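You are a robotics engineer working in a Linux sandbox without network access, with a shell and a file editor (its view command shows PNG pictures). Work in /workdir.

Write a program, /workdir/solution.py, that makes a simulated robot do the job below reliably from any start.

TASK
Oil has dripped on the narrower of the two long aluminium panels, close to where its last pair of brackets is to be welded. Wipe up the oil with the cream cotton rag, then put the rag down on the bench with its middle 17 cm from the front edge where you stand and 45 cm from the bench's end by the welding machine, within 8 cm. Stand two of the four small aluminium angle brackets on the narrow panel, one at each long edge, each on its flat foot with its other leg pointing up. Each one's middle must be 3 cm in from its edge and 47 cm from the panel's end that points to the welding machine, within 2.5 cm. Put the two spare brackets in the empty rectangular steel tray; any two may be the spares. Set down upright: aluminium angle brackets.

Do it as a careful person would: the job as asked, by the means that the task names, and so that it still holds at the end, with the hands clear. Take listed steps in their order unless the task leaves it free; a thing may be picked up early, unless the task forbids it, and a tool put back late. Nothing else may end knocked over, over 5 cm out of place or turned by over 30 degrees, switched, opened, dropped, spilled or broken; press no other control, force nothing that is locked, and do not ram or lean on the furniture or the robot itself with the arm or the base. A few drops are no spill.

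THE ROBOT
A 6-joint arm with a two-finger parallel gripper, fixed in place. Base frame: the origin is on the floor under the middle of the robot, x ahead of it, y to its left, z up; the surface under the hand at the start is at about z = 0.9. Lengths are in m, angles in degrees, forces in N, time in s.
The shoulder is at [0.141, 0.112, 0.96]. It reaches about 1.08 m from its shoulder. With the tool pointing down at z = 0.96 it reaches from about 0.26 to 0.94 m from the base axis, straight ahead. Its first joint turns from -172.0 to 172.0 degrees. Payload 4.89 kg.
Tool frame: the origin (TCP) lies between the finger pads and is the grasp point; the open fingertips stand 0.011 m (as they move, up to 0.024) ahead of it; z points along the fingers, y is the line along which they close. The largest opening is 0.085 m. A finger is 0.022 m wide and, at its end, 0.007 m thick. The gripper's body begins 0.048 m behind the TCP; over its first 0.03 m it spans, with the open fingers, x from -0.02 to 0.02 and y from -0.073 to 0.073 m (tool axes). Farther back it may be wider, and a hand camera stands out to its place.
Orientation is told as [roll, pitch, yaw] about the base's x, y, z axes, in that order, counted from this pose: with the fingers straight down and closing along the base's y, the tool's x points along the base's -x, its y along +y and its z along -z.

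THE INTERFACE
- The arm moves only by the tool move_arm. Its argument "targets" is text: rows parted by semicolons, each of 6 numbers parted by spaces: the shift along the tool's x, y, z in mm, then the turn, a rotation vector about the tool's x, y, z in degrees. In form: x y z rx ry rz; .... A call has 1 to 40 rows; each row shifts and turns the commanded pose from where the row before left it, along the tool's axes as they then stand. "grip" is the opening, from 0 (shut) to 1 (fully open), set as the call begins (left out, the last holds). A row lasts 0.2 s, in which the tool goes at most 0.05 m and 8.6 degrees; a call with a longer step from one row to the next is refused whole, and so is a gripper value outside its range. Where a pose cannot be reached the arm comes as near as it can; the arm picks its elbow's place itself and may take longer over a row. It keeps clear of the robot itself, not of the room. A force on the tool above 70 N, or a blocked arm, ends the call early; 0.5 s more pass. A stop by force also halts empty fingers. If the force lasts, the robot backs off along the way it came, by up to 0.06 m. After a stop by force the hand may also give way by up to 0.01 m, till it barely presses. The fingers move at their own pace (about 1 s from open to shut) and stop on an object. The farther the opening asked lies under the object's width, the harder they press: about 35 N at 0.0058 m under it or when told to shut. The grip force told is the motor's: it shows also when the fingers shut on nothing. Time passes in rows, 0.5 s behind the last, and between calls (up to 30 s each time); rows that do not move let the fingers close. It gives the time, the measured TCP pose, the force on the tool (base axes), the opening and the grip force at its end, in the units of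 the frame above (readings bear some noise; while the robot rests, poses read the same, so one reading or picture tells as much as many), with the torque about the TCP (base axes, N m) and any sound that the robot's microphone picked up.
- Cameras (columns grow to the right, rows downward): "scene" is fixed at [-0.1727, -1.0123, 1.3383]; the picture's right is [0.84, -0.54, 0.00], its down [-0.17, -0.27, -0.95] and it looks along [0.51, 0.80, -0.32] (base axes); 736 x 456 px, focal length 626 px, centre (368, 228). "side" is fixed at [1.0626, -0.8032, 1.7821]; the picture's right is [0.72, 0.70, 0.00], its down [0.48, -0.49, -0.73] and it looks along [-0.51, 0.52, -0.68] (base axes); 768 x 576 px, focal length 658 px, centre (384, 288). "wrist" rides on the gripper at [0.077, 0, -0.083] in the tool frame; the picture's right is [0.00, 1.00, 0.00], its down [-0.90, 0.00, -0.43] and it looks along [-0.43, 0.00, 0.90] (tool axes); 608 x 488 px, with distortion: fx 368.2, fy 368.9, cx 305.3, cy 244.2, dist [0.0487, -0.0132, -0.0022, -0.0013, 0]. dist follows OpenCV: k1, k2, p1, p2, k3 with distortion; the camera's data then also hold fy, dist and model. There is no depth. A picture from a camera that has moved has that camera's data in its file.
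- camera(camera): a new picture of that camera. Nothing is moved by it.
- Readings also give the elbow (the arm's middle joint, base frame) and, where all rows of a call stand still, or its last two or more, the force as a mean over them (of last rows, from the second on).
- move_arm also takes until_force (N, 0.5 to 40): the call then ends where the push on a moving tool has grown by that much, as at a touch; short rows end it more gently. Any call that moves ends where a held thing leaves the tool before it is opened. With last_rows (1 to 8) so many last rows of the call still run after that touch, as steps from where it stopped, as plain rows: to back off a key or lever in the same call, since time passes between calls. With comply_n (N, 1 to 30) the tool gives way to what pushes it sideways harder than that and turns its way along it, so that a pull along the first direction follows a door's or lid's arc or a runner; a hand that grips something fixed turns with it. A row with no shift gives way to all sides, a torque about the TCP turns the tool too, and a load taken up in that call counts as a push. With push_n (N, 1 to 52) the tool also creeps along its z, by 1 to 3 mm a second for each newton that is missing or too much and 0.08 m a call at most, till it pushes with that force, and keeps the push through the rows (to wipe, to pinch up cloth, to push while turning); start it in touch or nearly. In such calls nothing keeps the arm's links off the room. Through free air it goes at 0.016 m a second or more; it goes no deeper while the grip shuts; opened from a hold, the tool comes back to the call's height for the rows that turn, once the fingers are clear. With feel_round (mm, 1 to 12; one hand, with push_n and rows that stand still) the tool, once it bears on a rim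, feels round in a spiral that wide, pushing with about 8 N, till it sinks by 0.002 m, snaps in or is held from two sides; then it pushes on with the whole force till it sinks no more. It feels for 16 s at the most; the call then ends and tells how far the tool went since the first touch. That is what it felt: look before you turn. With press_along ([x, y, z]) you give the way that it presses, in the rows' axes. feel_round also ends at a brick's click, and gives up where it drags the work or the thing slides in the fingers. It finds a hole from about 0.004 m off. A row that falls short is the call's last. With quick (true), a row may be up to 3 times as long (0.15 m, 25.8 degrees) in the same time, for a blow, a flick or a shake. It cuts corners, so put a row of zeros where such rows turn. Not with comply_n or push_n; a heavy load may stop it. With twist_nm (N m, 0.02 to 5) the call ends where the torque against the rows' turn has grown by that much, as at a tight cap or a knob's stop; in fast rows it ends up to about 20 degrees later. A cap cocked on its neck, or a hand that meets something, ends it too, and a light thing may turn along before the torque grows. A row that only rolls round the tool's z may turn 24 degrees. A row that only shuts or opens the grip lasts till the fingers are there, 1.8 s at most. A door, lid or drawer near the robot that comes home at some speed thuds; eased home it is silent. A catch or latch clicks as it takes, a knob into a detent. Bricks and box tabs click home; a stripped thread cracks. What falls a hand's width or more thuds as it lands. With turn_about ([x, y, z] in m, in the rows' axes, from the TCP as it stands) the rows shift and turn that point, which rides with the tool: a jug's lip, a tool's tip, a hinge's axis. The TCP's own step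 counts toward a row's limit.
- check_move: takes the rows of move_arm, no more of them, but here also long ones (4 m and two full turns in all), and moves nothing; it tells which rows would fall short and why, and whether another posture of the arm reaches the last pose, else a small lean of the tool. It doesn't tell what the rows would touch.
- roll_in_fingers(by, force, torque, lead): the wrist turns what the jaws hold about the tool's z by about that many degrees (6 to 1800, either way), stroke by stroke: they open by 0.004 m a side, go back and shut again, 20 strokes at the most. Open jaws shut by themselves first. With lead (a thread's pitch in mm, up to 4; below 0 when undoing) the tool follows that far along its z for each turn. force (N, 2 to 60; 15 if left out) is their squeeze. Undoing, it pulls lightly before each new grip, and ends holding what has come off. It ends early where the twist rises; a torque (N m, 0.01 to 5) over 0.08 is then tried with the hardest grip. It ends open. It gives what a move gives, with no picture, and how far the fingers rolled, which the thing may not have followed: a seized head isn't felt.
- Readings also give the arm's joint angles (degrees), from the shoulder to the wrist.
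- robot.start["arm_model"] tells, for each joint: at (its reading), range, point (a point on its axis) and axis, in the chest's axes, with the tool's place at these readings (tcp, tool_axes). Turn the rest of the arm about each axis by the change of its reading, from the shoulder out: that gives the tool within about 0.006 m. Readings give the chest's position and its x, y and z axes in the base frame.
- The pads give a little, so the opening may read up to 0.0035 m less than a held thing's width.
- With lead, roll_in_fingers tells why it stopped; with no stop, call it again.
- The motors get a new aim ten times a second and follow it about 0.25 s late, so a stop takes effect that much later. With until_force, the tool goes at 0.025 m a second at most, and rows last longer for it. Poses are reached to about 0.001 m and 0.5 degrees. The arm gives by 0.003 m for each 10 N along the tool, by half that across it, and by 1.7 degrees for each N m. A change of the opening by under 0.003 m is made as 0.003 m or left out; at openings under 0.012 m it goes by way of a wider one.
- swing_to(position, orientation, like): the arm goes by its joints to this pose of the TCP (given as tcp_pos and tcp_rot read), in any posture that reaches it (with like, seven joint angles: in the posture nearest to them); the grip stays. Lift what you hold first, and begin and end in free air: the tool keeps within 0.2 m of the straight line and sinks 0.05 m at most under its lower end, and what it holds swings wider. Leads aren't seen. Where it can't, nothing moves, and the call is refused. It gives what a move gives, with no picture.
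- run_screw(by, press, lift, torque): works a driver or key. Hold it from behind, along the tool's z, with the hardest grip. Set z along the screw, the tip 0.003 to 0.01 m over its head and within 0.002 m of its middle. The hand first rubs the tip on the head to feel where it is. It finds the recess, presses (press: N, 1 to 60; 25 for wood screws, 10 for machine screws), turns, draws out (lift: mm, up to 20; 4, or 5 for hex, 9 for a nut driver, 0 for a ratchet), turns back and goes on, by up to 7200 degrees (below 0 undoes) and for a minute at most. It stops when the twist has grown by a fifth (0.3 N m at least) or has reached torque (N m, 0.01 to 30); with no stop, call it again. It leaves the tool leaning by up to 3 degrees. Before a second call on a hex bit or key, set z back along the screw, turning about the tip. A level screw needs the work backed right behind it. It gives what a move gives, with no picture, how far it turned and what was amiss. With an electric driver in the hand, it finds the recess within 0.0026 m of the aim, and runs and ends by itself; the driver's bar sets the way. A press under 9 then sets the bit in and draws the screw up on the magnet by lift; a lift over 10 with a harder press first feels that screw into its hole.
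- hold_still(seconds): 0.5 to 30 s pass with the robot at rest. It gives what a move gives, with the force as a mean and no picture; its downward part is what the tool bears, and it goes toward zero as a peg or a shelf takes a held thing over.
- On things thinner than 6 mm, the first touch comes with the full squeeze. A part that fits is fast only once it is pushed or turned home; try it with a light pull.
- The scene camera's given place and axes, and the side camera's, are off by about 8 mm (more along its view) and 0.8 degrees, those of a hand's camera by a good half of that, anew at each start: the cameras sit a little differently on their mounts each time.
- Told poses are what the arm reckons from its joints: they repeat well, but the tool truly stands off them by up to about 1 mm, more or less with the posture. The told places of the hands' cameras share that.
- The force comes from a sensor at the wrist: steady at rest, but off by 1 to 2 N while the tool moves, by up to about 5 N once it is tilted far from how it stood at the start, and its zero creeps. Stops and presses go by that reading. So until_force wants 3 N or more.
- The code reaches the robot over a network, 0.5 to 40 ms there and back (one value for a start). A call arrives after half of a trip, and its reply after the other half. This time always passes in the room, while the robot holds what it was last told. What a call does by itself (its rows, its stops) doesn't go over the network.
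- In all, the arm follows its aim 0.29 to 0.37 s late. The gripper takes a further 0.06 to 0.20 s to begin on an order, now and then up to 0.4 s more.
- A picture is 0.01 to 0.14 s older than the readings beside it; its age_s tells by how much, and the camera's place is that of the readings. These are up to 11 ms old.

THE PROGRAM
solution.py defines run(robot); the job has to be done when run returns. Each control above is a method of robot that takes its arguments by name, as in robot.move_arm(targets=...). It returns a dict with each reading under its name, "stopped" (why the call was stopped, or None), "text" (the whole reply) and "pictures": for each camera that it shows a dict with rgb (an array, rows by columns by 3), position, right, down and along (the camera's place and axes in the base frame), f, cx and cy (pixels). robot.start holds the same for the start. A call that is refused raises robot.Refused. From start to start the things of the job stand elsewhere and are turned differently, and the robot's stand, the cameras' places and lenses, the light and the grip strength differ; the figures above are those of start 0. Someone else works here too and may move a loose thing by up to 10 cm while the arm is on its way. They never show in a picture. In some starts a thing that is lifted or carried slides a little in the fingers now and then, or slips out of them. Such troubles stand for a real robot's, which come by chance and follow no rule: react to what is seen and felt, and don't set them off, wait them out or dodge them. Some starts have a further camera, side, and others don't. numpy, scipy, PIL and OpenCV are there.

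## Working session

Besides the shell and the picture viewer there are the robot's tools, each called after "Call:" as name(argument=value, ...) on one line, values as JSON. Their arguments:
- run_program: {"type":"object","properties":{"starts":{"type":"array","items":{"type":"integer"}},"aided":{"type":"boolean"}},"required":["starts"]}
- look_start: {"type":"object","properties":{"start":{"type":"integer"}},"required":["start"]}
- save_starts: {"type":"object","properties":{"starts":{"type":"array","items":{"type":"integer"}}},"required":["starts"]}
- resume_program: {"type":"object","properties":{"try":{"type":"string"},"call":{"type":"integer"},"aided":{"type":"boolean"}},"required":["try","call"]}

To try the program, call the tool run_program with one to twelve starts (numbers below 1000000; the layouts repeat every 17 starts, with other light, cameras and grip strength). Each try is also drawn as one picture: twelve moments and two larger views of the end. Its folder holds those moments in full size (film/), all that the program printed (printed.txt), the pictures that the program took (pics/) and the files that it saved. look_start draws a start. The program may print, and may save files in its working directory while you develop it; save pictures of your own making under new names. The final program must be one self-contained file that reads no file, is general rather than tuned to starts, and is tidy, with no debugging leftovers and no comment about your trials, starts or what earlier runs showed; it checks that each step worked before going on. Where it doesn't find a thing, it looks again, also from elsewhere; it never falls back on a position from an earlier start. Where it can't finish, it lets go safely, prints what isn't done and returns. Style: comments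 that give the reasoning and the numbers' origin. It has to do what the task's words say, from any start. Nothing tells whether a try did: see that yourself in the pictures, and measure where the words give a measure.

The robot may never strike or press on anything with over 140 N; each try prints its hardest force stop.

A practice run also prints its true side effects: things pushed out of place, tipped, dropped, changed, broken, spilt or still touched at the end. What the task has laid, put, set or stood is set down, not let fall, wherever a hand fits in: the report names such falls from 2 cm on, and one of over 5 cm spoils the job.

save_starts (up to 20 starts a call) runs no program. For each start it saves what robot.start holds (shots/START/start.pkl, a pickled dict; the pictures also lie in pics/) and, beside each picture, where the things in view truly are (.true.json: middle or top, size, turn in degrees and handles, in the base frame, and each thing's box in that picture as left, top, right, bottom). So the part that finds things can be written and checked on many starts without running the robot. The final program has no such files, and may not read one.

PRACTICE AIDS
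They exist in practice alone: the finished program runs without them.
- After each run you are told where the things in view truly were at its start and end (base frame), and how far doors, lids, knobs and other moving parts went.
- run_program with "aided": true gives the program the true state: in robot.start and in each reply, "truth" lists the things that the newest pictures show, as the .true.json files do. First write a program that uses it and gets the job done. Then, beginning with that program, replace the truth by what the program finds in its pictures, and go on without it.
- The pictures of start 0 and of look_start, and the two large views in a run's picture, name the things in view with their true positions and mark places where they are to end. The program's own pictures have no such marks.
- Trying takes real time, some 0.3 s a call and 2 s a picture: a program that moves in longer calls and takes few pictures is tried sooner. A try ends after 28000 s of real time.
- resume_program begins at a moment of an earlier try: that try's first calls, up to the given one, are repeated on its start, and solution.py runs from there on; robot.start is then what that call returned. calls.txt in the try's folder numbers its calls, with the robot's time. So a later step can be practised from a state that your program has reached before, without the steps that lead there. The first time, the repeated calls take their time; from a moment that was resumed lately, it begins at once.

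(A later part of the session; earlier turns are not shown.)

```bash
cd /workdir; ls; ls src dev runs; wc -l src/*.py; cat src/00_head.py src/10_view.py src/20_bench.py
```

```text
dev
pics
runs
shots
solution.py
src
start0
tab.py
dev:
base.py
brief.sh
lib.py
mont.py
mounts.pkl
moves.py
oilplan.py
probe.py
show.py
t2.py
t3.py
t_bench.py
t_cal.py
t_close.py
t_col.py
t_fit.py
t_geo.py
t_prof.py
t_rag.py
t_sv.py
t_sv2.py
t_sv3.py
t_sv4.py
t_things.py
wrap.py
x_drop.py
x_norag.py
x_right.py

runs:
002_start1
003_start0
004_start0
005_start0
006_start1
006_start6
006_start8
007_start10
007_start11
007_start12
007_start13
007_start14
007_start15
007_start2
007_start3
007_start4
007_start5
007_start7
007_start9
008_start12
009_start13
009_start15
009_start2
010_start17
010_start18
010_start20
010_start21
010_start22
010_start23
010_start24
010_start25
010_start26
010_start27
010_start28
010_start29
011_start17
012_start17
013_start18
013_start2
013_start21
013_start22
013_start25
013_start26
013_start27
013_start29

src:
00_head.py
10_view.py
20_bench.py
25_things.py
30_bracket.py
40_arm.py
50_job.py
   35 src/00_head.py
  181 src/10_view.py
   96 src/20_bench.py
   88 src/25_things.py
  237 src/30_bracket.py
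   89 src/40_arm.py
  452 src/50_job.py
 1178 total
"""Wipes the oil off the narrow panel, puts the rag away and sets out the four angle brackets."""
import copy
import itertools

import cv2
import numpy as np
from scipy import ndimage
from scipy.optimize import least_squares
from scipy.spatial.distance import cdist
from scipy.spatial.transform import Rotation

CAMERA_AT = np.array([0.077, 0.0, -0.083])
CAMERA_AXES = np.array([[0, 1, 0], [-0.9025, 0, -0.4308], [-0.4308, 0, 0.9025]])
MOUNT_ERROR = np.array([0.005] * 3 + [np.radians(0.5)] * 3)
BASE_AXIS = np.array([0.06, 0.0])
BENCH_Z = 0.9
PANEL_Z = BENCH_Z + 0.025
TRAY_FLOOR_Z, TRAY_RIM_Z = BENCH_Z + 0.003, BENCH_Z + 0.03
TRAY_HALF = np.array([0.118, 0.0655])


def fingertip(gap):
    """How far the fingertips stand ahead of the TCP: they swing on an arc as they close."""
    return 0.024 - 0.013 * (gap / 0.085) ** 3




def direction(vector):
    return np.degrees(np.arctan2(vector[1], vector[0]))


def distance(a, b):
    """Level distance of two points."""
    return np.hypot(a[0] - b[0], a[1] - b[1])
# ---------------------------------------------------------------- pictures

class View:
    """One picture of the hand camera, with the geometry to measure in it."""

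    def __init__(self, picture, gap, mount=None):
        self.picture, self.gap = picture, gap
        self.rgb = np.asarray(picture["rgb"]).astype(np.float32)
        self.told_place = np.array(picture["position"], float)
        self.told_axes = np.array([picture[k] for k in ("right", "down", "along")], float)
        self.K = np.array([[picture["f"], 0, picture["cx"]],
                           [0, picture.get("fy", picture["f"]), picture["cy"]], [0, 0, 1.0]])
        self.dist = np.array(picture.get("dist", np.zeros(5)), float)
        self.set_mount(np.zeros(6) if mount is None else mount)
        self.free = self._free_of_fingers(0.011 if mount is None else 0.003)
        # The logarithm makes a contrast independent of the light's strength.
        self.tone = np.log(self.rgb.mean(2) + 25)
        smooth = cv2.GaussianBlur(self.tone, (0, 0), 0.9)
        self.slope = np.dstack([cv2.Sobel(smooth, cv2.CV_32F, *d) / 8 for d in ((1, 0), (0, 1))])
        self.slope *= self.free[..., None]
        red, green, blue = np.log(cv2.GaussianBlur(self.rgb, (0, 0), 1.2) + 10).transpose(2, 0, 1)
        self.pinkness = (red + blue) / 2 - green
        # Where a glare fills a colour channel, the hue tells nothing.
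        self.redness, self.yellowness = np.where(self.rgb.max(2) < 245, [red - green, (red + green) / 2 - blue], np.nan)

    def set_mount(self, mount):
        """Corrects the told pose by a shift and a turn, both in the camera's axes."""
        self.shift, self.turn = mount[:3], Rotation.from_rotvec(mount[3:]).as_matrix()
        self.place = self.told_place + self.shift @ self.told_axes
        self.axes = self.turn @ self.told_axes

    def _pixels(self, q):
        depth = np.maximum(q[..., 2], 1e-3)
        # Far outside the picture the lens polynomial would fold back into it.
        x, y = np.clip(q[..., 0] / depth, -1.4, 1.4), np.clip(q[..., 1] / depth, -1.4, 1.4)
        k1, k2, p1, p2, k3 = self.dist
        r = x * x + y * y
        gain = 1 + r * (k1 + r * (k2 + r * k3))
        return np.stack([(x * gain + 2 * p1 * x * y + p2 * (r + 2 * x * x)) * self.K[0, 0] + self.K[0, 2],
                         (y * gain + 2 * p2 * x * y + p1 * (r + 2 * y * y)) * self.K[1, 1] + self.K[1, 2]], -1)

    def _free_of_fingers(self, margin):
        """Mask of the pixels that the gripper cannot cover at this opening."""
        free = np.ones(self.rgb.shape[:2], np.uint8)
        # Sections of a finger: z along the tool, its half width and its thickness there.
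        tip = fingertip(self.gap)
        sections = [(tip + margin / 2, 0.011, 0.007), (tip - 0.01, 0.012, 0.015), (tip - 0.04, 0.014, 0.022),
                    (tip - 0.055, 0.016, 0.06)]
        for side in (-1, 1):
            for pair in zip(sections, sections[1:]):
                corners = np.array([(sign * (half + margin), side * (self.gap / 2 + y), z) for z, half, thick in pair
                                    for sign in (-1, 1) for y in (-margin, thick + margin)])
                outline = self._pixels(((corners - CAMERA_AT) @ CAMERA_AXES.T - self.shift) @ self.turn.T)
                cv2.fillConvexPoly(free, cv2.convexHull(outline.astype(np.int32)), 0)
        free[int(0.9 * len(free)):] = 0
        free[:2] = free[:, :2] = free[:, -2:] = 0
        return free.astype(np.float32)

    def project(self, points):
        return self._pixels((np.asarray(points) - self.place) @ self.axes.T)

    def rays(self, pixels):
        """Directions of these pixels in the camera's axes."""
        flat = cv2.undistortPoints(np.asarray(pixels, float).reshape(-1, 1, 2), self.K, self.dist)
        return np.c_[flat.reshape(-1, 2), np.ones(len(flat))]

    def on_level(self, rays, z):
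        along = rays @ self.axes
        return self.place + along * ((z - self.place[2]) / along[:, 2])[:, None]

    def sees(self, point):
        return sample(self.free, self.project([point]))[0] > 0.99

    def plan(self, grid, z, layer):
        """The layer as it would look from straight above if all lay at height z; NaN where unseen."""
        at = self.project(grid.points(z)).astype(np.float32)
        image = cv2.remap(layer, at, None, cv2.INTER_LINEAR)
        image[cv2.remap(self.free, at, None, cv2.INTER_LINEAR) < 0.99] = np.nan
        return image


def sample(image, at):
    """Values of the image at any array of pixel positions, 0 outside of it."""
    flat = at.reshape(-1, 2).astype(np.float32)
    # OpenCV takes the positions as a picture, whose sides must stay short.
    padded = np.zeros((-(-len(flat) // 1024), 1024, 2), np.float32)
    padded.reshape(-1, 2)[:len(flat)] = flat
    values = cv2.remap(image, padded, None, cv2.INTER_LINEAR)
    return values.reshape((-1,) + image.shape[2:])[:len(flat)].reshape(at.shape[:-1] + image.shape[2:])


class Frame:
    """Level axes: u and v from an origin in the base frame. They may be left-handed."""

    def __init__(self, origin=(0, 0), axes=np.eye(2)):
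        self.origin, self.axes = np.array(origin, float), np.array(axes, float)

    def world(self, u, v, z):
        u, v, z = np.broadcast_arrays(u, v, z)
        xy = self.origin + np.stack([u, v], -1) @ self.axes
        return np.concatenate([xy, z[..., None]], -1)

    def local(self, point):
        return (np.asarray(point)[..., :2] - self.origin) @ self.axes.T

    @property
    def yaw(self):
        return np.degrees(np.arctan2(self.axes[0, 1], self.axes[0, 0]))


class Grid:
    """A raster in a frame: columns run along u, rows along v."""

    def __init__(self, frame, u_range, v_range, cell):
        self.frame, self.cell = frame, cell
        self.u, self.v = np.arange(*u_range, cell), np.arange(*v_range, cell)

    def points(self, z):
        return self.frame.world(self.u[None, :], self.v[:, None], z)

    def point(self, column, row, z):
        return self.frame.world(self.u[0] + column * self.cell, self.v[0] + row * self.cell, z)


def blur(image, sigma):
    """Gaussian blur that leaves unseen (NaN) cells out."""
    seen = np.isfinite(image).astype(np.float32)
    total = cv2.GaussianBlur(np.nan_to_num(image), (0, 0), sigma)
    return np.where(seen > 0, total / np.maximum(cv2.GaussianBlur(seen, (0, 0), sigma), 1e-6), np.nan)


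def calibrate_mount(views, grid, level):
    """Finds how the hand camera sits on its mount.

    The bench's stains have to fall on the same spots of its top in all pictures. Patches are
    matched between overlapping pictures, and the shift and turn that make them agree are fitted.
    """
    half, reach = 14, 12  # cells: the patch's half size, and how far the mount's error can shift it
    plans = []
    for view in views:
        tone = view.plan(grid, level, view.tone)
        plans.append(blur(tone, 1.0) - blur(tone, 6.0))
    pairs = []
    for i, j in itertools.combinations(range(len(views)), 2):
        both = np.isfinite(plans[i] + plans[j]).astype(np.uint8)
        inside = cv2.erode(both, np.ones((2 * (half + reach) + 1,) * 2, np.uint8), borderValue=0)
        here, there = [], []
        for row, col in 16 * np.argwhere(inside[::16, ::16]):
            patch = plans[i][row - half:row + half + 1, col - half:col + half + 1]
            wide = half + reach
            match = cv2.matchTemplate(plans[j][row - wide:row + wide + 1, col - wide:col + wide + 1],
                                      patch, cv2.TM_CCOEFF_NORMED)
            r, c = np.unravel_index(match.argmax(), match.shape)
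            # Strong contrasts are edges of things that stand above the bench.
            if match[r, c] < 0.6 or patch.std() > 0.04 or not 0 < min(r, c) <= max(r, c) < 2 * reach:
                continue
            here.append(grid.point(col, row, level))
            there.append(grid.point(col - reach + summit(match[r], c), row - reach + summit(match[:, c], r), level))
        if here:
            pairs.append([(views[k], views[k].rays(views[k].project(p))) for k, p in ((i, here), (j, there))])

    def misfit(scaled, tolerance):
        for view in views:
            view.set_mount(scaled * MOUNT_ERROR)
        gaps = np.concatenate([(a.on_level(ra, level) - b.on_level(rb, level))[:, :2] for (a, ra), (b, rb) in pairs])
        # False matches count for no more than a gap of the tolerance.
        gaps /= np.sqrt(1 + (gaps ** 2).sum(1, keepdims=True) / tolerance ** 2)
        return np.r_[gaps.ravel() / 0.001, scaled]

    best = np.zeros(6)
    for tolerance in (0.008, 0.003, 0.0015) if pairs else ():
        best = least_squares(misfit, best, args=(tolerance,)).x
    return best * MOUNT_ERROR


def summit(values, i):
    """Position of the peak at index i, between the samples."""
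    if not 0 < i < len(values) - 1:
        return float(i)
    left, middle, right = values[i - 1:i + 2]
    return i + float(np.clip(0.5 * (right - left) / max(2 * middle - left - right, 1e-9), -0.5, 0.5))


# ---------------------------------------------------------------- bench and panel

def merged(plans):
    """The median of several plans of one place, which drops a glint or a thing that one view has."""
    stack = np.sort(np.array(plans), axis=0)  # unseen cells sort last
    count = np.isfinite(stack).sum(0, keepdims=True)
    low, high = (np.take_along_axis(stack, np.maximum(i, 0), 0)[0] for i in ((count - 1) // 2, count // 2))
    return (low + high) / 2


def plan_slopes(views, grid, z):
    """How the brightness rises along u and along v, from cell to cell; 0 where unseen."""
    slopes = [np.gradient(blur(view.plan(grid, z, view.tone), 0.8)) for view in views]
    slopes = [np.nan_to_num(merged([slope[axis] for slope in slopes])) for axis in (1, 0)]
    # Steep slopes are flattened, so that an edge counts by its length more than by its contrast.
    return [slope / np.sqrt(1 + abs(slope) / 0.05) for slope in slopes]


def long_edges_frame(views):
    """Axes at the robot with u along the longest straight edges in view and v across, toward them."""
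    grid = Grid(Frame(BASE_AXIS), (-0.6, 1.1), (-1.1, 1.1), 0.003)
    along_x, along_y = plan_slopes(views, grid, PANEL_Z)
    rows, cols = np.nonzero(np.hypot(along_x, along_y) > 0.02)
    points, slopes = np.c_[grid.u[cols], grid.v[rows]], np.c_[along_x[rows, cols], along_y[rows, cols]]

    def sharpness(angle):
        normal = np.array([np.cos(angle), np.sin(angle)])
        lines = np.bincount(((points @ normal + 2) / 0.001).astype(int), slopes @ normal, 4000)
        return (ndimage.gaussian_filter1d(lines, 2.0) ** 2).sum()

    angle = max(np.radians(np.arange(0, 180, 0.5)), key=sharpness)
    angle = max(angle + np.radians(np.arange(-0.5, 0.5, 0.05)), key=sharpness)
    across = np.array([np.cos(angle), np.sin(angle)])
    across *= np.sign((points @ across).sum() or 1)
    return Frame(BASE_AXIS, [[-across[1], across[0]], across])


def strip_ends(grid, rise, edge, rows):
    """For each u, how clearly a bright strip begins (+) or ends (-) there.

    It takes a step across all of the strip's rows, and a long edge on the bright side only.
    """
    step = np.median(rise[rows], axis=0)
    window = int(0.08 / grid.cell)
    onset = np.correlate(edge, np.r_[-np.ones(window), 0, np.ones(window)] / window, "same")
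    return np.sign(step) * np.sqrt(np.maximum(step * onset, 0))


class Bench(Frame):
    """Axes from the narrow panel's near corner: u runs along the panel, v across it, away from the robot.

    width is the panel's; front is the v of the bench's front edge, and end the u of the bench's end
    beyond the panel's, or None while that is not in the pictures.
    """

    def __init__(self, origin, axes, width, front, end):
        super().__init__(origin, axes)
        self.width, self.front, self.end = width, front, end

    def levels_near(self, point, radius=0.02):
        """The heights of what a thing within the radius could lie on."""
        inside = self.local(point).min()
        return [BENCH_Z] * bool(inside < radius) + [PANEL_Z] * bool(inside > -radius)


def find_bench(views):
    """Measures the bench and the narrow panel, or gives None if the pictures do not show them."""
    frame = long_edges_frame(views)
    grid = Grid(frame, (-1.1, 1.1), (0.05, 1.1), 0.003)
    rise_u, rise_v = plan_slopes(views, grid, PANEL_Z)
    profile = rise_v.sum(1)

    # The narrow panel is a bright strip of about 0.15 m; the wide one measures over 0.2 m.
    gaps = range(int(0.11 / grid.cell), int(0.19 / grid.cell))
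    near, far = max(((i, i + gap) for gap in gaps for i in range(len(profile) - gap)),
                    key=lambda pair: max(profile[pair[0]], 0) * max(-profile[pair[1]], 0))
    edges = (rise_v[near - 1:near + 2].max(0) - rise_v[far - 1:far + 2].min(0)) / 2
    ends = strip_ends(grid, rise_u, edges, slice(near + 3, far - 2))
    # The panel is 3 m long, so its only end in reach is the one by the welding machine.
    column = abs(ends).argmax()
    way = np.sign(ends[column])
    if abs(ends[column]) < 0.015 or near * grid.cell < 0.2:
        return None
    near_v, far_v = grid.v[0] + grid.cell * np.array([summit(profile, near), summit(-profile, far)])
    end_u = grid.u[0] + grid.cell * summit(way * rise_u[near + 3:far - 2].mean(0), column)

    # The bench's top is brighter than the floor.
    rise_u, rise_v = plan_slopes(views, grid, BENCH_Z)
    front = rise_v[:near - int(0.15 / grid.cell)].sum(1).argmax()
    ends = way * strip_ends(grid, rise_u, rise_v[max(front - 1, 0):front + 2].max(0), slice(front + 2, front + 25))
    ends[way * (grid.u - end_u) > 0] = 0
    bench_end = way * (grid.u[ends.argmax()] - end_u) if ends.max() > 0.012 else None
    return Bench(frame.world(end_u, near_v, 0.0)[:2], frame.axes * [[way], [1]], far_v - near_v,
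                 grid.v[front] - near_v, bench_end)
```

```bash
cd /workdir; cat src/25_things.py src/30_bracket.py
```

```text
# ---------------------------------------------------------------- oil, rag and tray

def disc(radius):
    return cv2.getStructuringElement(cv2.MORPH_ELLIPSE, (2 * radius + 1,) * 2)


def find_oil(views, bench):
    """The (u, v) of all oily spots on the narrow panel."""
    grid = Grid(bench, (0.01, 0.9), (0.006, bench.width - 0.006), 0.002)
    oily = np.zeros((len(grid.v), len(grid.u)), bool)
    for view in views:
        yellow, red = (blur(view.plan(grid, PANEL_Z, layer), 1.0) for layer in (view.yellowness, view.redness))
        if np.isfinite(yellow).any():
            # Oil is yellower than the metal by 0.15 and more; the rag is yellow too, but also redder.
            oily |= (yellow > np.nanmedian(yellow) + 0.06) & (red < np.nanmedian(red) + 0.015)
    rows, cols = np.nonzero(cv2.morphologyEx(oily.astype(np.uint8), cv2.MORPH_OPEN, disc(1)))
    return np.c_[grid.u[cols], grid.v[rows]]


def bench_redness(views, bench):
    """The hue that the bench's top has for this camera in this light."""
    grid = Grid(bench, (-0.5, 0.7), (bench.front + 0.01, -0.04), 0.005)
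    return np.nanmedian(merged([view.plan(grid, BENCH_Z, view.redness) for view in views]))


def find_rag(views, bench, plain):
    """The rag's middle and the point deepest inside its outline, flat or crumpled; or None."""
    grid = Grid(bench, (-0.55, 0.9), (bench.front + 0.01, 0.4), 0.003)
    on_bench = grid.v < -0.04
    plans = []
    for view in views:
        plan = view.plan(grid, BENCH_Z + 0.005, np.dstack([view.redness - plain, view.tone]))
        # The exposure differs from picture to picture; bare bench gives its measure.
        bare = plan[on_bench[:, None] & (abs(plan[..., 0]) < 0.01), 1]
        if len(bare) > 1000:
            plans.append(plan - [0, np.median(bare)])
    if not plans:
        return None
    red, tone = merged(plans).transpose(2, 0, 1)
    red = blur(red, 1.5)
    # The cloth is redder than the bench by about 0.027. So is rust, but that is dark throughout,
    # while even a fold's shadow has bright cloth beside it. The red pad and the cork lie above 0.1.
    cream = (red > 0.015) & (red < 0.08)
    bright = (cream & (tone > 0.12)).astype(np.uint8)
    patches = cv2.morphologyEx(cv2.dilate(bright, disc(4)) * cream, cv2.MORPH_CLOSE, disc(2))
    labels, count = ndimage.label(cv2.morphologyEx(patches, cv2.MORPH_OPEN, disc(5)))
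    areas = ndimage.sum(bright, labels, range(1, count + 1)) * grid.cell ** 2
    for i in np.argsort(-areas):
        cloth = (labels == i + 1).astype(np.uint8)
        around = cv2.dilate(cloth, disc(6)) > cv2.dilate(cloth, disc(1))
        # Crumpled, it still shows about 0.006 square metres. A lamp's glare has no such outline.
        if areas[i] > 0.002 and np.nanmedian(red[cloth > 0]) > np.nanmedian(red[around]) + 0.015:
            break
    else:
        return None
    depth = ndimage.distance_transform_edt(ndimage.binary_fill_holes(cloth))
    deepest = np.unravel_index(ndimage.gaussian_filter(depth, 4).argmax(), depth.shape)
    return [grid.point(col, row, BENCH_Z) for row, col in (ndimage.center_of_mass(cloth), deepest)]


def find_tray(views, bench):
    """Axes in the tray's middle, with u along it and away from the robot; or None."""
    grid = Grid(bench, (0.0, 1.1), (bench.front - 0.1, 0.05), 0.002)
    # The rim is a thin bright line, and only on a plan at its height do the views agree on it.
    lines = []
    for view in views:
        tone = view.plan(grid, TRAY_RIM_Z, cv2.GaussianBlur(view.tone, (0, 0), 0.7))
        ridge = cv2.morphologyEx(np.nan_to_num(tone, nan=9.0), cv2.MORPH_TOPHAT, disc(2))
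        lines.append(np.where(np.isfinite(tone), cv2.dilate(np.minimum(ridge / 0.12, 1), disc(1)), np.nan))
    lines = np.nan_to_num(merged(lines), nan=0.2).astype(np.float32)
    half = int(np.hypot(*TRAY_HALF) / grid.cell) + 2
    best, tray = 0.0, None
    for angle in np.radians(np.arange(0, 180, 2)):
        axes = np.array([[np.cos(angle), np.sin(angle)], [-np.sin(angle), np.cos(angle)]])
        spokes, score = TRAY_HALF[:, None] * axes / grid.cell, 1.0
        for out, along in (spokes, spokes[::-1], -spokes, -spokes[::-1]):
            side = np.zeros((2 * half + 1,) * 2, np.float32)
            cv2.line(side, *(np.rint(half + out + end * along).astype(int) for end in (-0.9, 0.9)), 1.0)
            # A product, so that it takes all four sides.
            score = score * cv2.filter2D(lines, -1, side / side.sum(), borderType=cv2.BORDER_CONSTANT)
        if score.max() > best:
            row, col = np.unravel_index(score.argmax(), score.shape)
            best, tray = score.max(), Frame(grid.point(col, row, 0.0)[:2], axes @ bench.axes)
    if best < 0.42 ** 4:
        return None
    return Frame(tray.origin, tray.axes * np.sign((tray.origin - BASE_AXIS) @ tray.axes[0]))
# ---------------------------------------------------------------- brackets

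# A bracket's own axes start in the middle of its 50 x 25 x 27 mm box: x runs along it, y toward
# the leg, z up the leg. Foot and leg are 3 mm plates; the leg ends in a round bead of 6 mm.
HALF_LENGTH = 0.025
BEAD = np.array([0.0, 0.0095, 0.0105])
SECTION = np.array([(-0.0125, -0.0135), (0.0095, -0.0135), (0.0095, 0.0075)]
                   + [BEAD[1:] + 0.003 * np.array([np.cos(a), np.sin(a)]) for a in np.radians(range(-60, 181, 30))]
                   + [(0.0065, -0.0105), (-0.0125, -0.0105)])
ROUNDED = np.array([False] * 3 + [True] * 9 + [False] * 2)
CORNERS = np.array([(x, y, z) for x in (-HALF_LENGTH, HALF_LENGTH) for y, z in SECTION])
# The ways in which that shape can rest on a level top, as turns from the upright one.
RESTS = {"upright": Rotation.identity(),
         "on its leg": Rotation.from_euler("x", -82.5, degrees=True),
         "heel up": Rotation.from_euler("x", 130.7, degrees=True),
         "on one end": Rotation.from_euler("y", 90, degrees=True),
         "on the other end": Rotation.from_euler("y", -90, degrees=True)}


def edge_model():
    """Points on the bracket's edges: place, direction, length, the two faces' normals, roundness."""
    sides = np.roll(SECTION, -1, 0) - SECTION
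    lengths = np.linalg.norm(sides, axis=1)
    ways = np.c_[np.zeros(len(sides)), sides / lengths[:, None]]
    normals = np.cross(ways, [1.0, 0, 0])
    rows = []
    for i, corner in enumerate(SECTION):
        for x in np.linspace(-0.9, 0.9, 10) * HALF_LENGTH:
            rows.append([x, *corner, 1, 0, 0, HALF_LENGTH / 5, *normals[i - 1], *normals[i], ROUNDED[i]])
        # A line that runs on past the ends is the edge of a panel, the bench or the tray: it counts against.
        for x in (-0.038, -0.031, 0.031, 0.038):
            rows.append([x, *corner, 1, 0, 0, -HALF_LENGTH / 3, *normals[i - 1], *normals[i], ROUNDED[i]])
        count = int(np.ceil(lengths[i] / 0.004))
        for end, k in itertools.product((-1, 1), range(count)):
            rows.append([end * HALF_LENGTH, *(corner + sides[i] * (k + 0.5) / count), *ways[i],
                         lengths[i] / count, end, 0, 0, *normals[i], False])
    rows = np.array(rows, float)
    return rows[:, :3], rows[:, 3:6], rows[:, 6], rows[:, 7:10], rows[:, 10:13], rows[:, 13] > 0


EDGES = edge_model()


def visible_edges(eye):
    """Edge points seen from this place in the bracket's axes, with their direction and weight."""
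    points, ways, lengths, normal_a, normal_b, rounded = EDGES
    to_eye = eye - points
    to_eye /= np.linalg.norm(to_eye, axis=1, keepdims=True)
    front_a, front_b = (normal_a * to_eye).sum(1) > 0, (normal_b * to_eye).sum(1) > 0
    outline = front_a != front_b
    # A crease between two faces in view shows less surely than the outline does.
    weight = np.where(outline, 1.0, 0.5 * (front_a & ~rounded))
    weight *= lengths * np.linalg.norm(np.cross(ways, to_eye), axis=1)
    keep = np.flatnonzero(weight)
    x, y, z = (points[keep] + np.arange(0.002, 0.04, 0.002)[:, None, None] * to_eye[keep]).transpose(2, 0, 1)
    in_foot = (abs(y + 0.0015) < 0.0107) & (abs(z + 0.012) < 0.0012)
    in_leg = (abs(y - 0.008) < 0.0012) & (abs(z + 0.0015) < 0.0117)
    in_bead = np.hypot(y - BEAD[1], z - BEAD[2]) < 0.0026
    keep = keep[~((in_foot | in_leg | in_bead) & ((abs(x) < HALF_LENGTH) | (weight[keep] < 0))).any(0)]
    return points[keep], ways[keep], weight[keep]


def edge_support(slope, normal):
    """0 to 1: how clearly the picture has an edge across this normal."""
    across = abs(slope[..., 0] * normal[..., 0] + slope[..., 1] * normal[..., 1])
    along = abs(slope[..., 0] * normal[..., 1] - slope[..., 1] * normal[..., 0])
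    # The bench's stains and the camera's grain stay under 0.005 a pixel, true edges pass 0.02.
    excess = np.maximum(across - 1.5 * along - 0.003, 0)
    return excess / (excess + 0.02)


def edge_pixels(view, points, ways):
    """Where edge points fall in the picture, and the edges' normals there."""
    at = view.project(points)
    step = view.project(points + 0.001 * ways) - at
    step /= np.maximum(np.linalg.norm(step, axis=-1, keepdims=True), 1e-9)
    return at, np.stack([step[..., 1], -step[..., 0]], -1)


class Bracket:
    """A bracket's middle and axes, the way it rests, and how well the pictures bear that out."""

    def __init__(self, middle, axes, rest):
        self.middle, self.axes, self.rest = np.array(middle, float), axes, rest
        self.score = self.support = self.contrast = 0.0
        self.close = False  # measured from close by
        self.set_down = False  # put there by the hand, not fallen there

    def point(self, own):
        return self.middle + own @ self.axes.T

    @property
    def stands(self):
        return self.set_down and self.rest == "upright"

    @property
    def bottom(self):
        return self.point(CORNERS)[:, 2].min()

    @property
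    def facing(self):
        """The direction in which it would have to be rolled, or across it if it is upright."""
        return direction(self.axes[:, 1 if self.rest == "upright" else 2])

    def stands_out(self, views):
        """How much pinker it is than its surroundings, which stray edges do not mimic."""
        contrasts = []
        for view in views:
            shape = np.zeros(view.free.shape, np.uint8)
            cv2.fillConvexPoly(shape, cv2.convexHull(view.project(self.point(CORNERS)).astype(np.int32)), 1)
            around = cv2.dilate(shape, disc(8)) > cv2.dilate(shape, disc(2))
            inside, outside = (view.pinkness[mask * view.free > 0] for mask in (shape, around))
            if len(inside) and len(outside):
                contrasts.append(np.median(inside) - np.median(outside))
        return np.mean(contrasts or [0.0])

    def rate(self, views, middles, axes):
        """Scores a batch of poses close to this one: metres of edge found less those missed."""
        found, total = np.zeros(len(middles)), np.zeros(len(middles))
        for view in views:
            points, ways, weight = visible_edges((view.place - self.middle) @ self.axes)
            turned = axes.transpose(0, 2, 1)
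            at, normal = edge_pixels(view, middles[:, None] + points @ turned, ways @ turned)
            found += edge_support(sample(view.slope, at), normal) @ weight
            total += sample(view.free, at) @ np.maximum(weight, 0)
        return found - 0.2 * total, found / np.maximum(total, 0.08)

    def refine(self, views, free=False, step=0.002):
        """Climbs to the best pose nearby: level shifts and yaw alone, or all six ways if free."""
        random = np.random.default_rng(0)
        allowed = np.ones(6) if free else np.array([1, 1, 0, 0, 0, 1])
        for size in step * 0.7 ** np.arange(0, 7, 0.34 if free else 1):
            change = random.normal(size=(100 if free else 50, 6)) * allowed * size
            change[0] = 0
            middles = self.middle + change[:, :3]
            axes = Rotation.from_rotvec(change[:, 3:] / HALF_LENGTH).as_matrix() @ self.axes
            score, support = self.rate(views, middles, axes)
            best = score.argmax()
            self.middle, self.axes, self.score, self.support = middles[best], axes[best], score[best], support[best]
        self.contrast = self.stands_out(views)
        return self

    @property
    def evidence(self):
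        """Over 0.6 for a bracket; from close by, under 0.45 for anything else."""
        return self.support + 10 * min(self.contrast, 0.015)


def rough_fits(views, near, radius, attitudes):
    """The best place within the radius for each attitude (rest, axes, height of the middle)."""
    steps = np.arange(-radius, radius + 1e-6, 0.003)
    shifts = np.stack(np.meshgrid(steps, steps), -1).reshape(-1, 2)
    angles = np.arange(12) * np.pi / 12
    maps = []
    for view in views:
        centre = np.r_[near[:2], attitudes[0][2]]
        jacobian = (view.project(centre + 0.001 * np.eye(3)[:2]) - view.project(centre)) / 0.001
        # One map for each edge direction, widened so that the raster's steps miss no edge.
        width = 2 * int(round(0.0012 * np.linalg.norm(jacobian, axis=1).max())) + 1
        if not hasattr(view, "edge_maps"):
            view.edge_maps = [edge_support(view.slope, np.array([np.cos(a), np.sin(a)], np.float32)) for a in angles]
        stack = np.array([cv2.dilate(m, np.ones((width, width), np.uint8)) - 0.3 * view.free for m in view.edge_maps])
        maps.append((np.pad(stack, ((0, 0), (200, 200), (200, 200))), np.rint(shifts @ jacobian).astype(int).clip(-199, 199)))
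    fits = []
    for rest, axes, z in attitudes:
        middle, score = np.r_[near[:2], z], 0
        for view, (stack, offsets) in zip(views, maps):
            points, ways, weight = visible_edges((view.place - middle) @ axes)
            at, normal = edge_pixels(view, middle + points @ axes.T, ways @ axes.T)
            layer = np.rint(np.arctan2(normal[:, 1], normal[:, 0]) * 12 / np.pi).astype(int) % 12
            col, row = (np.rint(at).astype(int).clip(0, np.array(view.free.shape[::-1]) - 1) + 200).T
            _, rows, cols = stack.shape
            index = (layer * rows + row) * cols + col
            score = score + stack.ravel()[index + (offsets @ [1, cols])[:, None]] @ weight + 0.3 * weight[weight < 0].sum()
        fit = Bracket(middle + np.r_[shifts[score.argmax()], 0], axes, rest)
        fit.score = score.max()
        fits.append(fit)
    return sorted(fits, key=lambda fit: -fit.score)


def resting(levels, rests=RESTS):
    """All attitudes of a bracket at rest on these levels, in steps of 7.5 degrees of yaw."""
    return [(rest, (Rotation.from_euler("z", yaw, degrees=True) * RESTS[rest]).as_matrix(),
             level - RESTS[rest].apply(CORNERS)[:, 2].min())
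            for level in levels for rest in rests for yaw in np.arange(0, 360, 7.5)]


def fit_bracket(views, near, radius, levels):
    """The resting bracket near that point which explains the pictures best, or None."""
    tried = []
    for fit in rough_fits(views, near, radius, resting(levels)):
        if not any(abs(fit.middle[2] - other.middle[2]) < 1e-4 and np.trace(fit.axes @ other.axes.T) > 2.95
                   for other in tried):
            tried.append(fit)
        if len(tried) == 8:
            break
    return max((fit for fit in tried if fit.refine(views).evidence > 0.48), key=lambda fit: fit.score, default=None)


def peaks(grid, z, layer, least):
    """Places where the layer is strong over a bracket's area, the strongest first."""
    blob = cv2.GaussianBlur(np.nan_to_num(layer), (0, 0), 3)
    cells = np.argwhere((blob == cv2.dilate(blob, disc(7))) & (blob > least))
    return [grid.point(col, row, z) for row, col in sorted(cells, key=lambda cell: -blob[tuple(cell)])]


def likely_spots(views, bench):
    """Places that may hold a bracket, at the height of its middle."""
    # Its metal is pinker than the bench and the tray.
    grid, z = Grid(bench, (-0.4, 1.0), (bench.front - 0.01, 0.006), 0.003), BENCH_Z + 0.012
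    pink = merged([view.plan(grid, z, view.pinkness) for view in views])
    # Far pinker than any bracket is the red scouring pad.
    pink[cv2.dilate(np.uint8(blur(pink, 2) > np.nanmedian(pink) + 0.1), disc(4)) > 0] = np.nan
    pink = blur(pink, 1.5)
    # What stands out on all sides, unlike the step at a panel's edge.
    ground = cv2.morphologyEx(np.nan_to_num(pink, nan=1.0), cv2.MORPH_OPEN, disc(9))
    spots = peaks(grid, z, pink - ground, 0.004)[:14]

    # The panels can have its very hue, but they are plain: all their own edges run on for long.
    grid, z = Grid(bench, (0.0, 0.9), (-0.01, 0.35), 0.003), PANEL_Z + 0.012
    rough = []
    for view in views:
        steep = np.minimum(np.linalg.norm(view.slope, axis=2), 0.03)
        plan = view.plan(grid, z, cv2.GaussianBlur(steep, (0, 0), 1.5))
        rough.append(plan - cv2.morphologyEx(np.nan_to_num(plan, nan=1.0), cv2.MORPH_OPEN, np.ones((1, 31), np.uint8)))
    return spots + peaks(grid, z, merged(rough), 0.002)[:8]


def find_brackets(views, bench):
    """What looks like a bracket in these pictures, the likeliest first."""
    fits = []
    for spot in likely_spots(views, bench):
        seeing = [view for view in views if view.sees(spot)]
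        fit = seeing and fit_bracket(seeing, spot, 0.018, [spot[2] - 0.012])
        if fit and bench.local(fit.middle)[1] > bench.front - 0.01:
            fits.append(fit)
    return sorted(fits, key=lambda fit: -fit.evidence)
```

```bash
cd /workdir; cat src/40_arm.py; cat dev/wrap.py dev/x_norag.py dev/x_drop.py; cat dev/brief.sh
```

```text
# ---------------------------------------------------------------- the arm

TOOL_DOWN = np.diag([-1.0, 1.0, -1.0])
UP = np.array([0.0, 0.0, 1.0])


def turn(axis, degrees):
    return Rotation.from_rotvec(np.radians(degrees) * axis / np.linalg.norm(axis)).as_matrix()


def pointing(yaw, pitch=0.0):
    """Tool axes: fingers down, then swung about their closing line toward the camera's side."""
    return Rotation.from_euler("ZY", [yaw, pitch], degrees=True).as_matrix() @ TOOL_DOWN


def bearing(point):
    return direction(point[:2] - BASE_AXIS)


def handy_yaw(yaw, point, period=180):
    """Of the yaws that differ by the period, the one nearest to the middle of the wrist's range."""
    # The arm's plane passes beside the tool, which puts that middle 20 degrees off the bearing.
    middle = bearing(point) - 20
    return middle + (yaw - middle + period / 2) % period - period / 2


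def route(start, end, step):
    """Poses from one to the other, round the base and never through the end of the wrist's range."""
    ends = []
    for place, axes in (start, end):
        attitude = axes @ TOOL_DOWN
        yaw = direction([attitude[0, 0] + attitude[1, 1], attitude[1, 0] - attitude[0, 1]])
        tilt = Rotation.from_matrix(turn(UP, -yaw) @ attitude).as_rotvec(degrees=True)
        ends.append([bearing(place), np.linalg.norm(place[:2] - BASE_AXIS), place[2], handy_yaw(yaw, place, 360), *tilt])
    change = abs(np.subtract(*ends))
    length = np.linalg.norm([np.radians(change[0]) * max(ends[0][1], ends[1][1]), *change[1:3]])
    count = int(max(length / step, (change[3] + np.linalg.norm(change[4:])) / 8)) + 1
    return [(np.r_[BASE_AXIS, z] + turn(UP, angle) @ [radius, 0, 0],
             turn(UP, yaw) @ Rotation.from_rotvec(tilt, degrees=True).as_matrix() @ TOOL_DOWN)
            for angle, radius, z, yaw, *tilt in np.linspace(*ends, count + 1)[1:]]


def rows_text(poses):
    """The steps from pose to pose, as the robot takes them."""
    rows = [np.r_[1000 * (place - last_place) @ last_axes, Rotation.from_matrix(last_axes.T @ axes).as_rotvec(degrees=True)]
            for (last_place, last_axes), (place, axes) in zip(poses, poses[1:])]
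    return "; ".join(" ".join(f"{value:.3f}" for value in row) for row in rows)


class Arm:
    """Moves the tool through poses (place, axes) given in the base frame."""

    def __init__(self, robot):
        self.robot = robot
        self.note(robot.start)

    def note(self, reply):
        self.place, self.gap = np.array(reply["tcp_pos"], float), reply["finger_gap"]
        self.axes = Rotation.from_euler("xyz", reply["tcp_rot"], degrees=True).as_matrix() @ TOOL_DOWN
        return reply["stopped"]

    def poses(self, way, step):
        poses = [(self.place, self.axes)]
        for pose in way:
            poses += route(poses[-1], pose, step)
        return poses

    def move(self, *way, step=0.048, **options):
        """Goes through the poses; tells why it stopped early, or None."""
        poses = self.poses(way, step)
        for i in range(0, len(poses) - 1, 40):
            stopped = self.note(self.robot.move_arm(targets=rows_text(poses[i:i + 41]), **options))
            if stopped:
                return stopped
        return None

    def reaches(self, *way):
        poses = self.poses(way, 0.1)
        # The check takes long rows, so a few poses of the way will do.
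        few = [poses[i] for i in np.linspace(0, len(poses) - 1, min(len(poses), 12)).astype(int)]
        return "fall short" not in self.robot.check_move(targets=rows_text(few))["text"]

    def stay(self, rows=1, **options):
        return self.note(self.robot.move_arm(targets="; ".join(["0 0 0 0 0 0"] * rows), **options))

    def at_height(self, z):
        return np.r_[self.place[:2], z], self.axes


# ======== development wrapper
import pickle, time, traceback
_run = run
LOG = open('log.txt', 'w'); DATA = []
def log(*a): print(*a, file=LOG, flush=True)
class Spy:
    def __init__(s, robot): s.r = robot; s.start = robot.start; s.Refused = robot.Refused; s.gap = robot.start['finger_gap']; s.n = 0; s.truth = robot.start.get('truth'); s.last = robot.start
    def check_move(s, **k): s.n += 1; return s.r.check_move(**k)
    def move_arm(s, **k):
        t0 = time.time(); r = s.r.move_arm(**k); s.n += 1; s.gap = r['finger_gap']; s.last = r
        log(s.n, 'MOVE', k['targets'].count(';') + 1, {a: round(b, 2) for a, b in k.items() if a != 'targets'}, 't', r['time'], 'real %.1f' % (time.time() - t0), r['tcp_pos'], r['tcp_rot'], 'F', r['contact_force'], 'gap', r['finger_gap'], r['grip_force'], r['stopped'] or '', r.get('sound') or '')
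        return r
    def camera(s, **k):
        r = s.r.camera(**k); s.n += 1; p = r['pictures']['wrist']; s.truth = r.get('truth')
        label = [f.name for f in traceback.extract_stack()][-3]
        log(s.n, 'PIC', len(DATA), label)
        DATA.append(dict(label=label, n=s.n, cam={k: v for k, v in p.items() if k != 'rgb'}, png=cv2.imencode('.png', p['rgb'][:, :, ::-1])[1], truth=s.truth, gap=s.gap, p=np.array(s.last['tcp_pos'])))
        return r
def _desc(job, b):
    out = '%s uv %s z %.3f face %.0f sup %.2f con %.3f' % (b.rest, job.bench.local(b.middle).round(3), b.middle[2], b.facing, b.support, b.contrast)
    T = [t for t in (job.robot.truth or []) if 'bracket' in t['name']]
    if T:
        t = min(T, key=lambda t: np.linalg.norm(t['centre'] - b.middle))
        out += ' | truth tilt %s yaw %s (%.0f) err %s' % (t['tilt'], t['yaw'], direction(b.axes[:, 0]), (1000 * (b.middle - t['centre'])).round(1))
    return out
def _wrap(name, after):
    f = getattr(Job, name)
    def g(self, *a, **k):
        try: r = f(self, *a, **k)
        except Mishap as m: log('!!', name, m); raise
        log('<<', name, after(self, r)); return r
    setattr(Job, name, g)
_wrap('inspect', lambda j, b: '')
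_wrap('measure', lambda j, b: b and _desc(j, b))
_wrap('survey', lambda j, r: ''.join('\n     ' + _desc(j, b) for b in j.brackets) + '\n     tray %s' % (j.tray and (j.tray.origin.round(3), round(j.tray.yaw)),))
_wrap('measure_bench', lambda j, r: (r, j.mount is not None and ((j.mount[:3] * 1000).round(1), np.degrees(j.mount[3:]).round(2)), j.bench and vars(j.bench)))
_wrap('look_for_oil', lambda j, o: (4 * len(o), len(o) and (o.min(0), o.max(0))))
_wrap('look_for_rag', lambda j, r: j.rag and [j.bench.local(x).round(3) for x in j.rag])
for _n in ('choose_grip', 'grasp', 'stand_up', 'carry', 'wipe', 'take_rag', 'tray_spot'): _wrap(_n, lambda j, r: str(r[2:] if isinstance(r, tuple) else r)[:40])
def run(robot):
    t0 = time.time()
    try: globals().get('experiment', _run)(Spy(robot))
    finally:
        pickle.dump(DATA, open('data.pkl', 'wb')); print('real %.0f' % (time.time() - t0))

def experiment(robot):
    job = Job(robot)
    job.measure_bench()
    job.set_out_brackets()
    print("left", [len(x) for x in job.still_to_do()], len(job.brackets))

def experiment(robot):
    job = Job(robot); job.measure_bench(); job.survey(); arm, bench = job.arm, job.bench
    rng = np.random.default_rng(int(abs(job.brackets[0].middle[0]) * 1e6)); out = []
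    def drop_views(c):
        views = []
        for yaw, pitch in ((40, -10), (-20, 0), (-80, -10)):
            views.append(job.look(c, 0.22, bearing(c) + yaw, pitch))
        views.append(job.look(c + [0.03, 0.02, 0], 0.36))
    for k, b in enumerate(sorted(job.brackets, key=lambda b: -bench.local(b.middle)[1])):
        try:
            b = job.inspect(b); job.grasp(*job.choose_grip(b))
            if k < 2:
                spot = bench.world(0.2 + 0.13 * k, rng.uniform(-0.012, 0.008), 0.952); facing = direction(bench.axes[1]) + rng.uniform(-45, 45)
            else:
                t = job.tray; side = rng.integers(2)
                if k == 2: spot = t.world(-TRAY_HALF[0] + rng.uniform(-0.015, 0.015), rng.uniform(-0.04, 0.04), 0.952)
                else: spot = t.world(rng.uniform(-0.03, 0.03), (2 * side - 1) * TRAY_HALF[1] + rng.uniform(-0.015, 0.015), 0.952)
                facing = t.yaw + rng.uniform(-50, 50)
            foot = np.r_[b.middle[:2], b.bottom]; hang = (arm.place - foot) @ arm.axes; yaw = direction(arm.axes[:, 1]) - 90
            axes = turn(UP, handy_yaw(yaw + facing - b.facing, spot) - yaw) @ arm.axes
            job.must(arm.move(arm.at_height(0.99), (spot + axes @ hang, axes)))
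            job.release(0.03); job.brackets.remove(b)
            n = len(DATA); drop_views(spot - 0.04 * UP)
            T = min([t for t in robot.truth if 'bracket' in t['name']], key=lambda t: distance(t['centre'], spot))
            print(k, n, 'tilt', T['tilt'], 'z', T['centre'][2], 'off %.3f' % distance(T['centre'], spot), bench.local(T['centre']).round(3) if k < 2 else job.tray.local(T['centre']).round(3))
        except Mishap as m:
            print(k, str(m)[:50]); job.let_go()
#!/bin/bash
# brief.sh dir : condensed log
awk '/ PIC /{p=$3; next} / MOVE /{ if ($0 ~ /left the tool|until_force/) {sub(/; the commanded.*/,""); sub(/real [0-9.]* /,""); sub(/: the force on the tool changed.*/,""); print}; next} /^<< (inspect|choose_grip|carry|take_rag|wipe|tray_spot)/{next} {print "p" p, $0}' $1/log.txt | cut -c1-200
```

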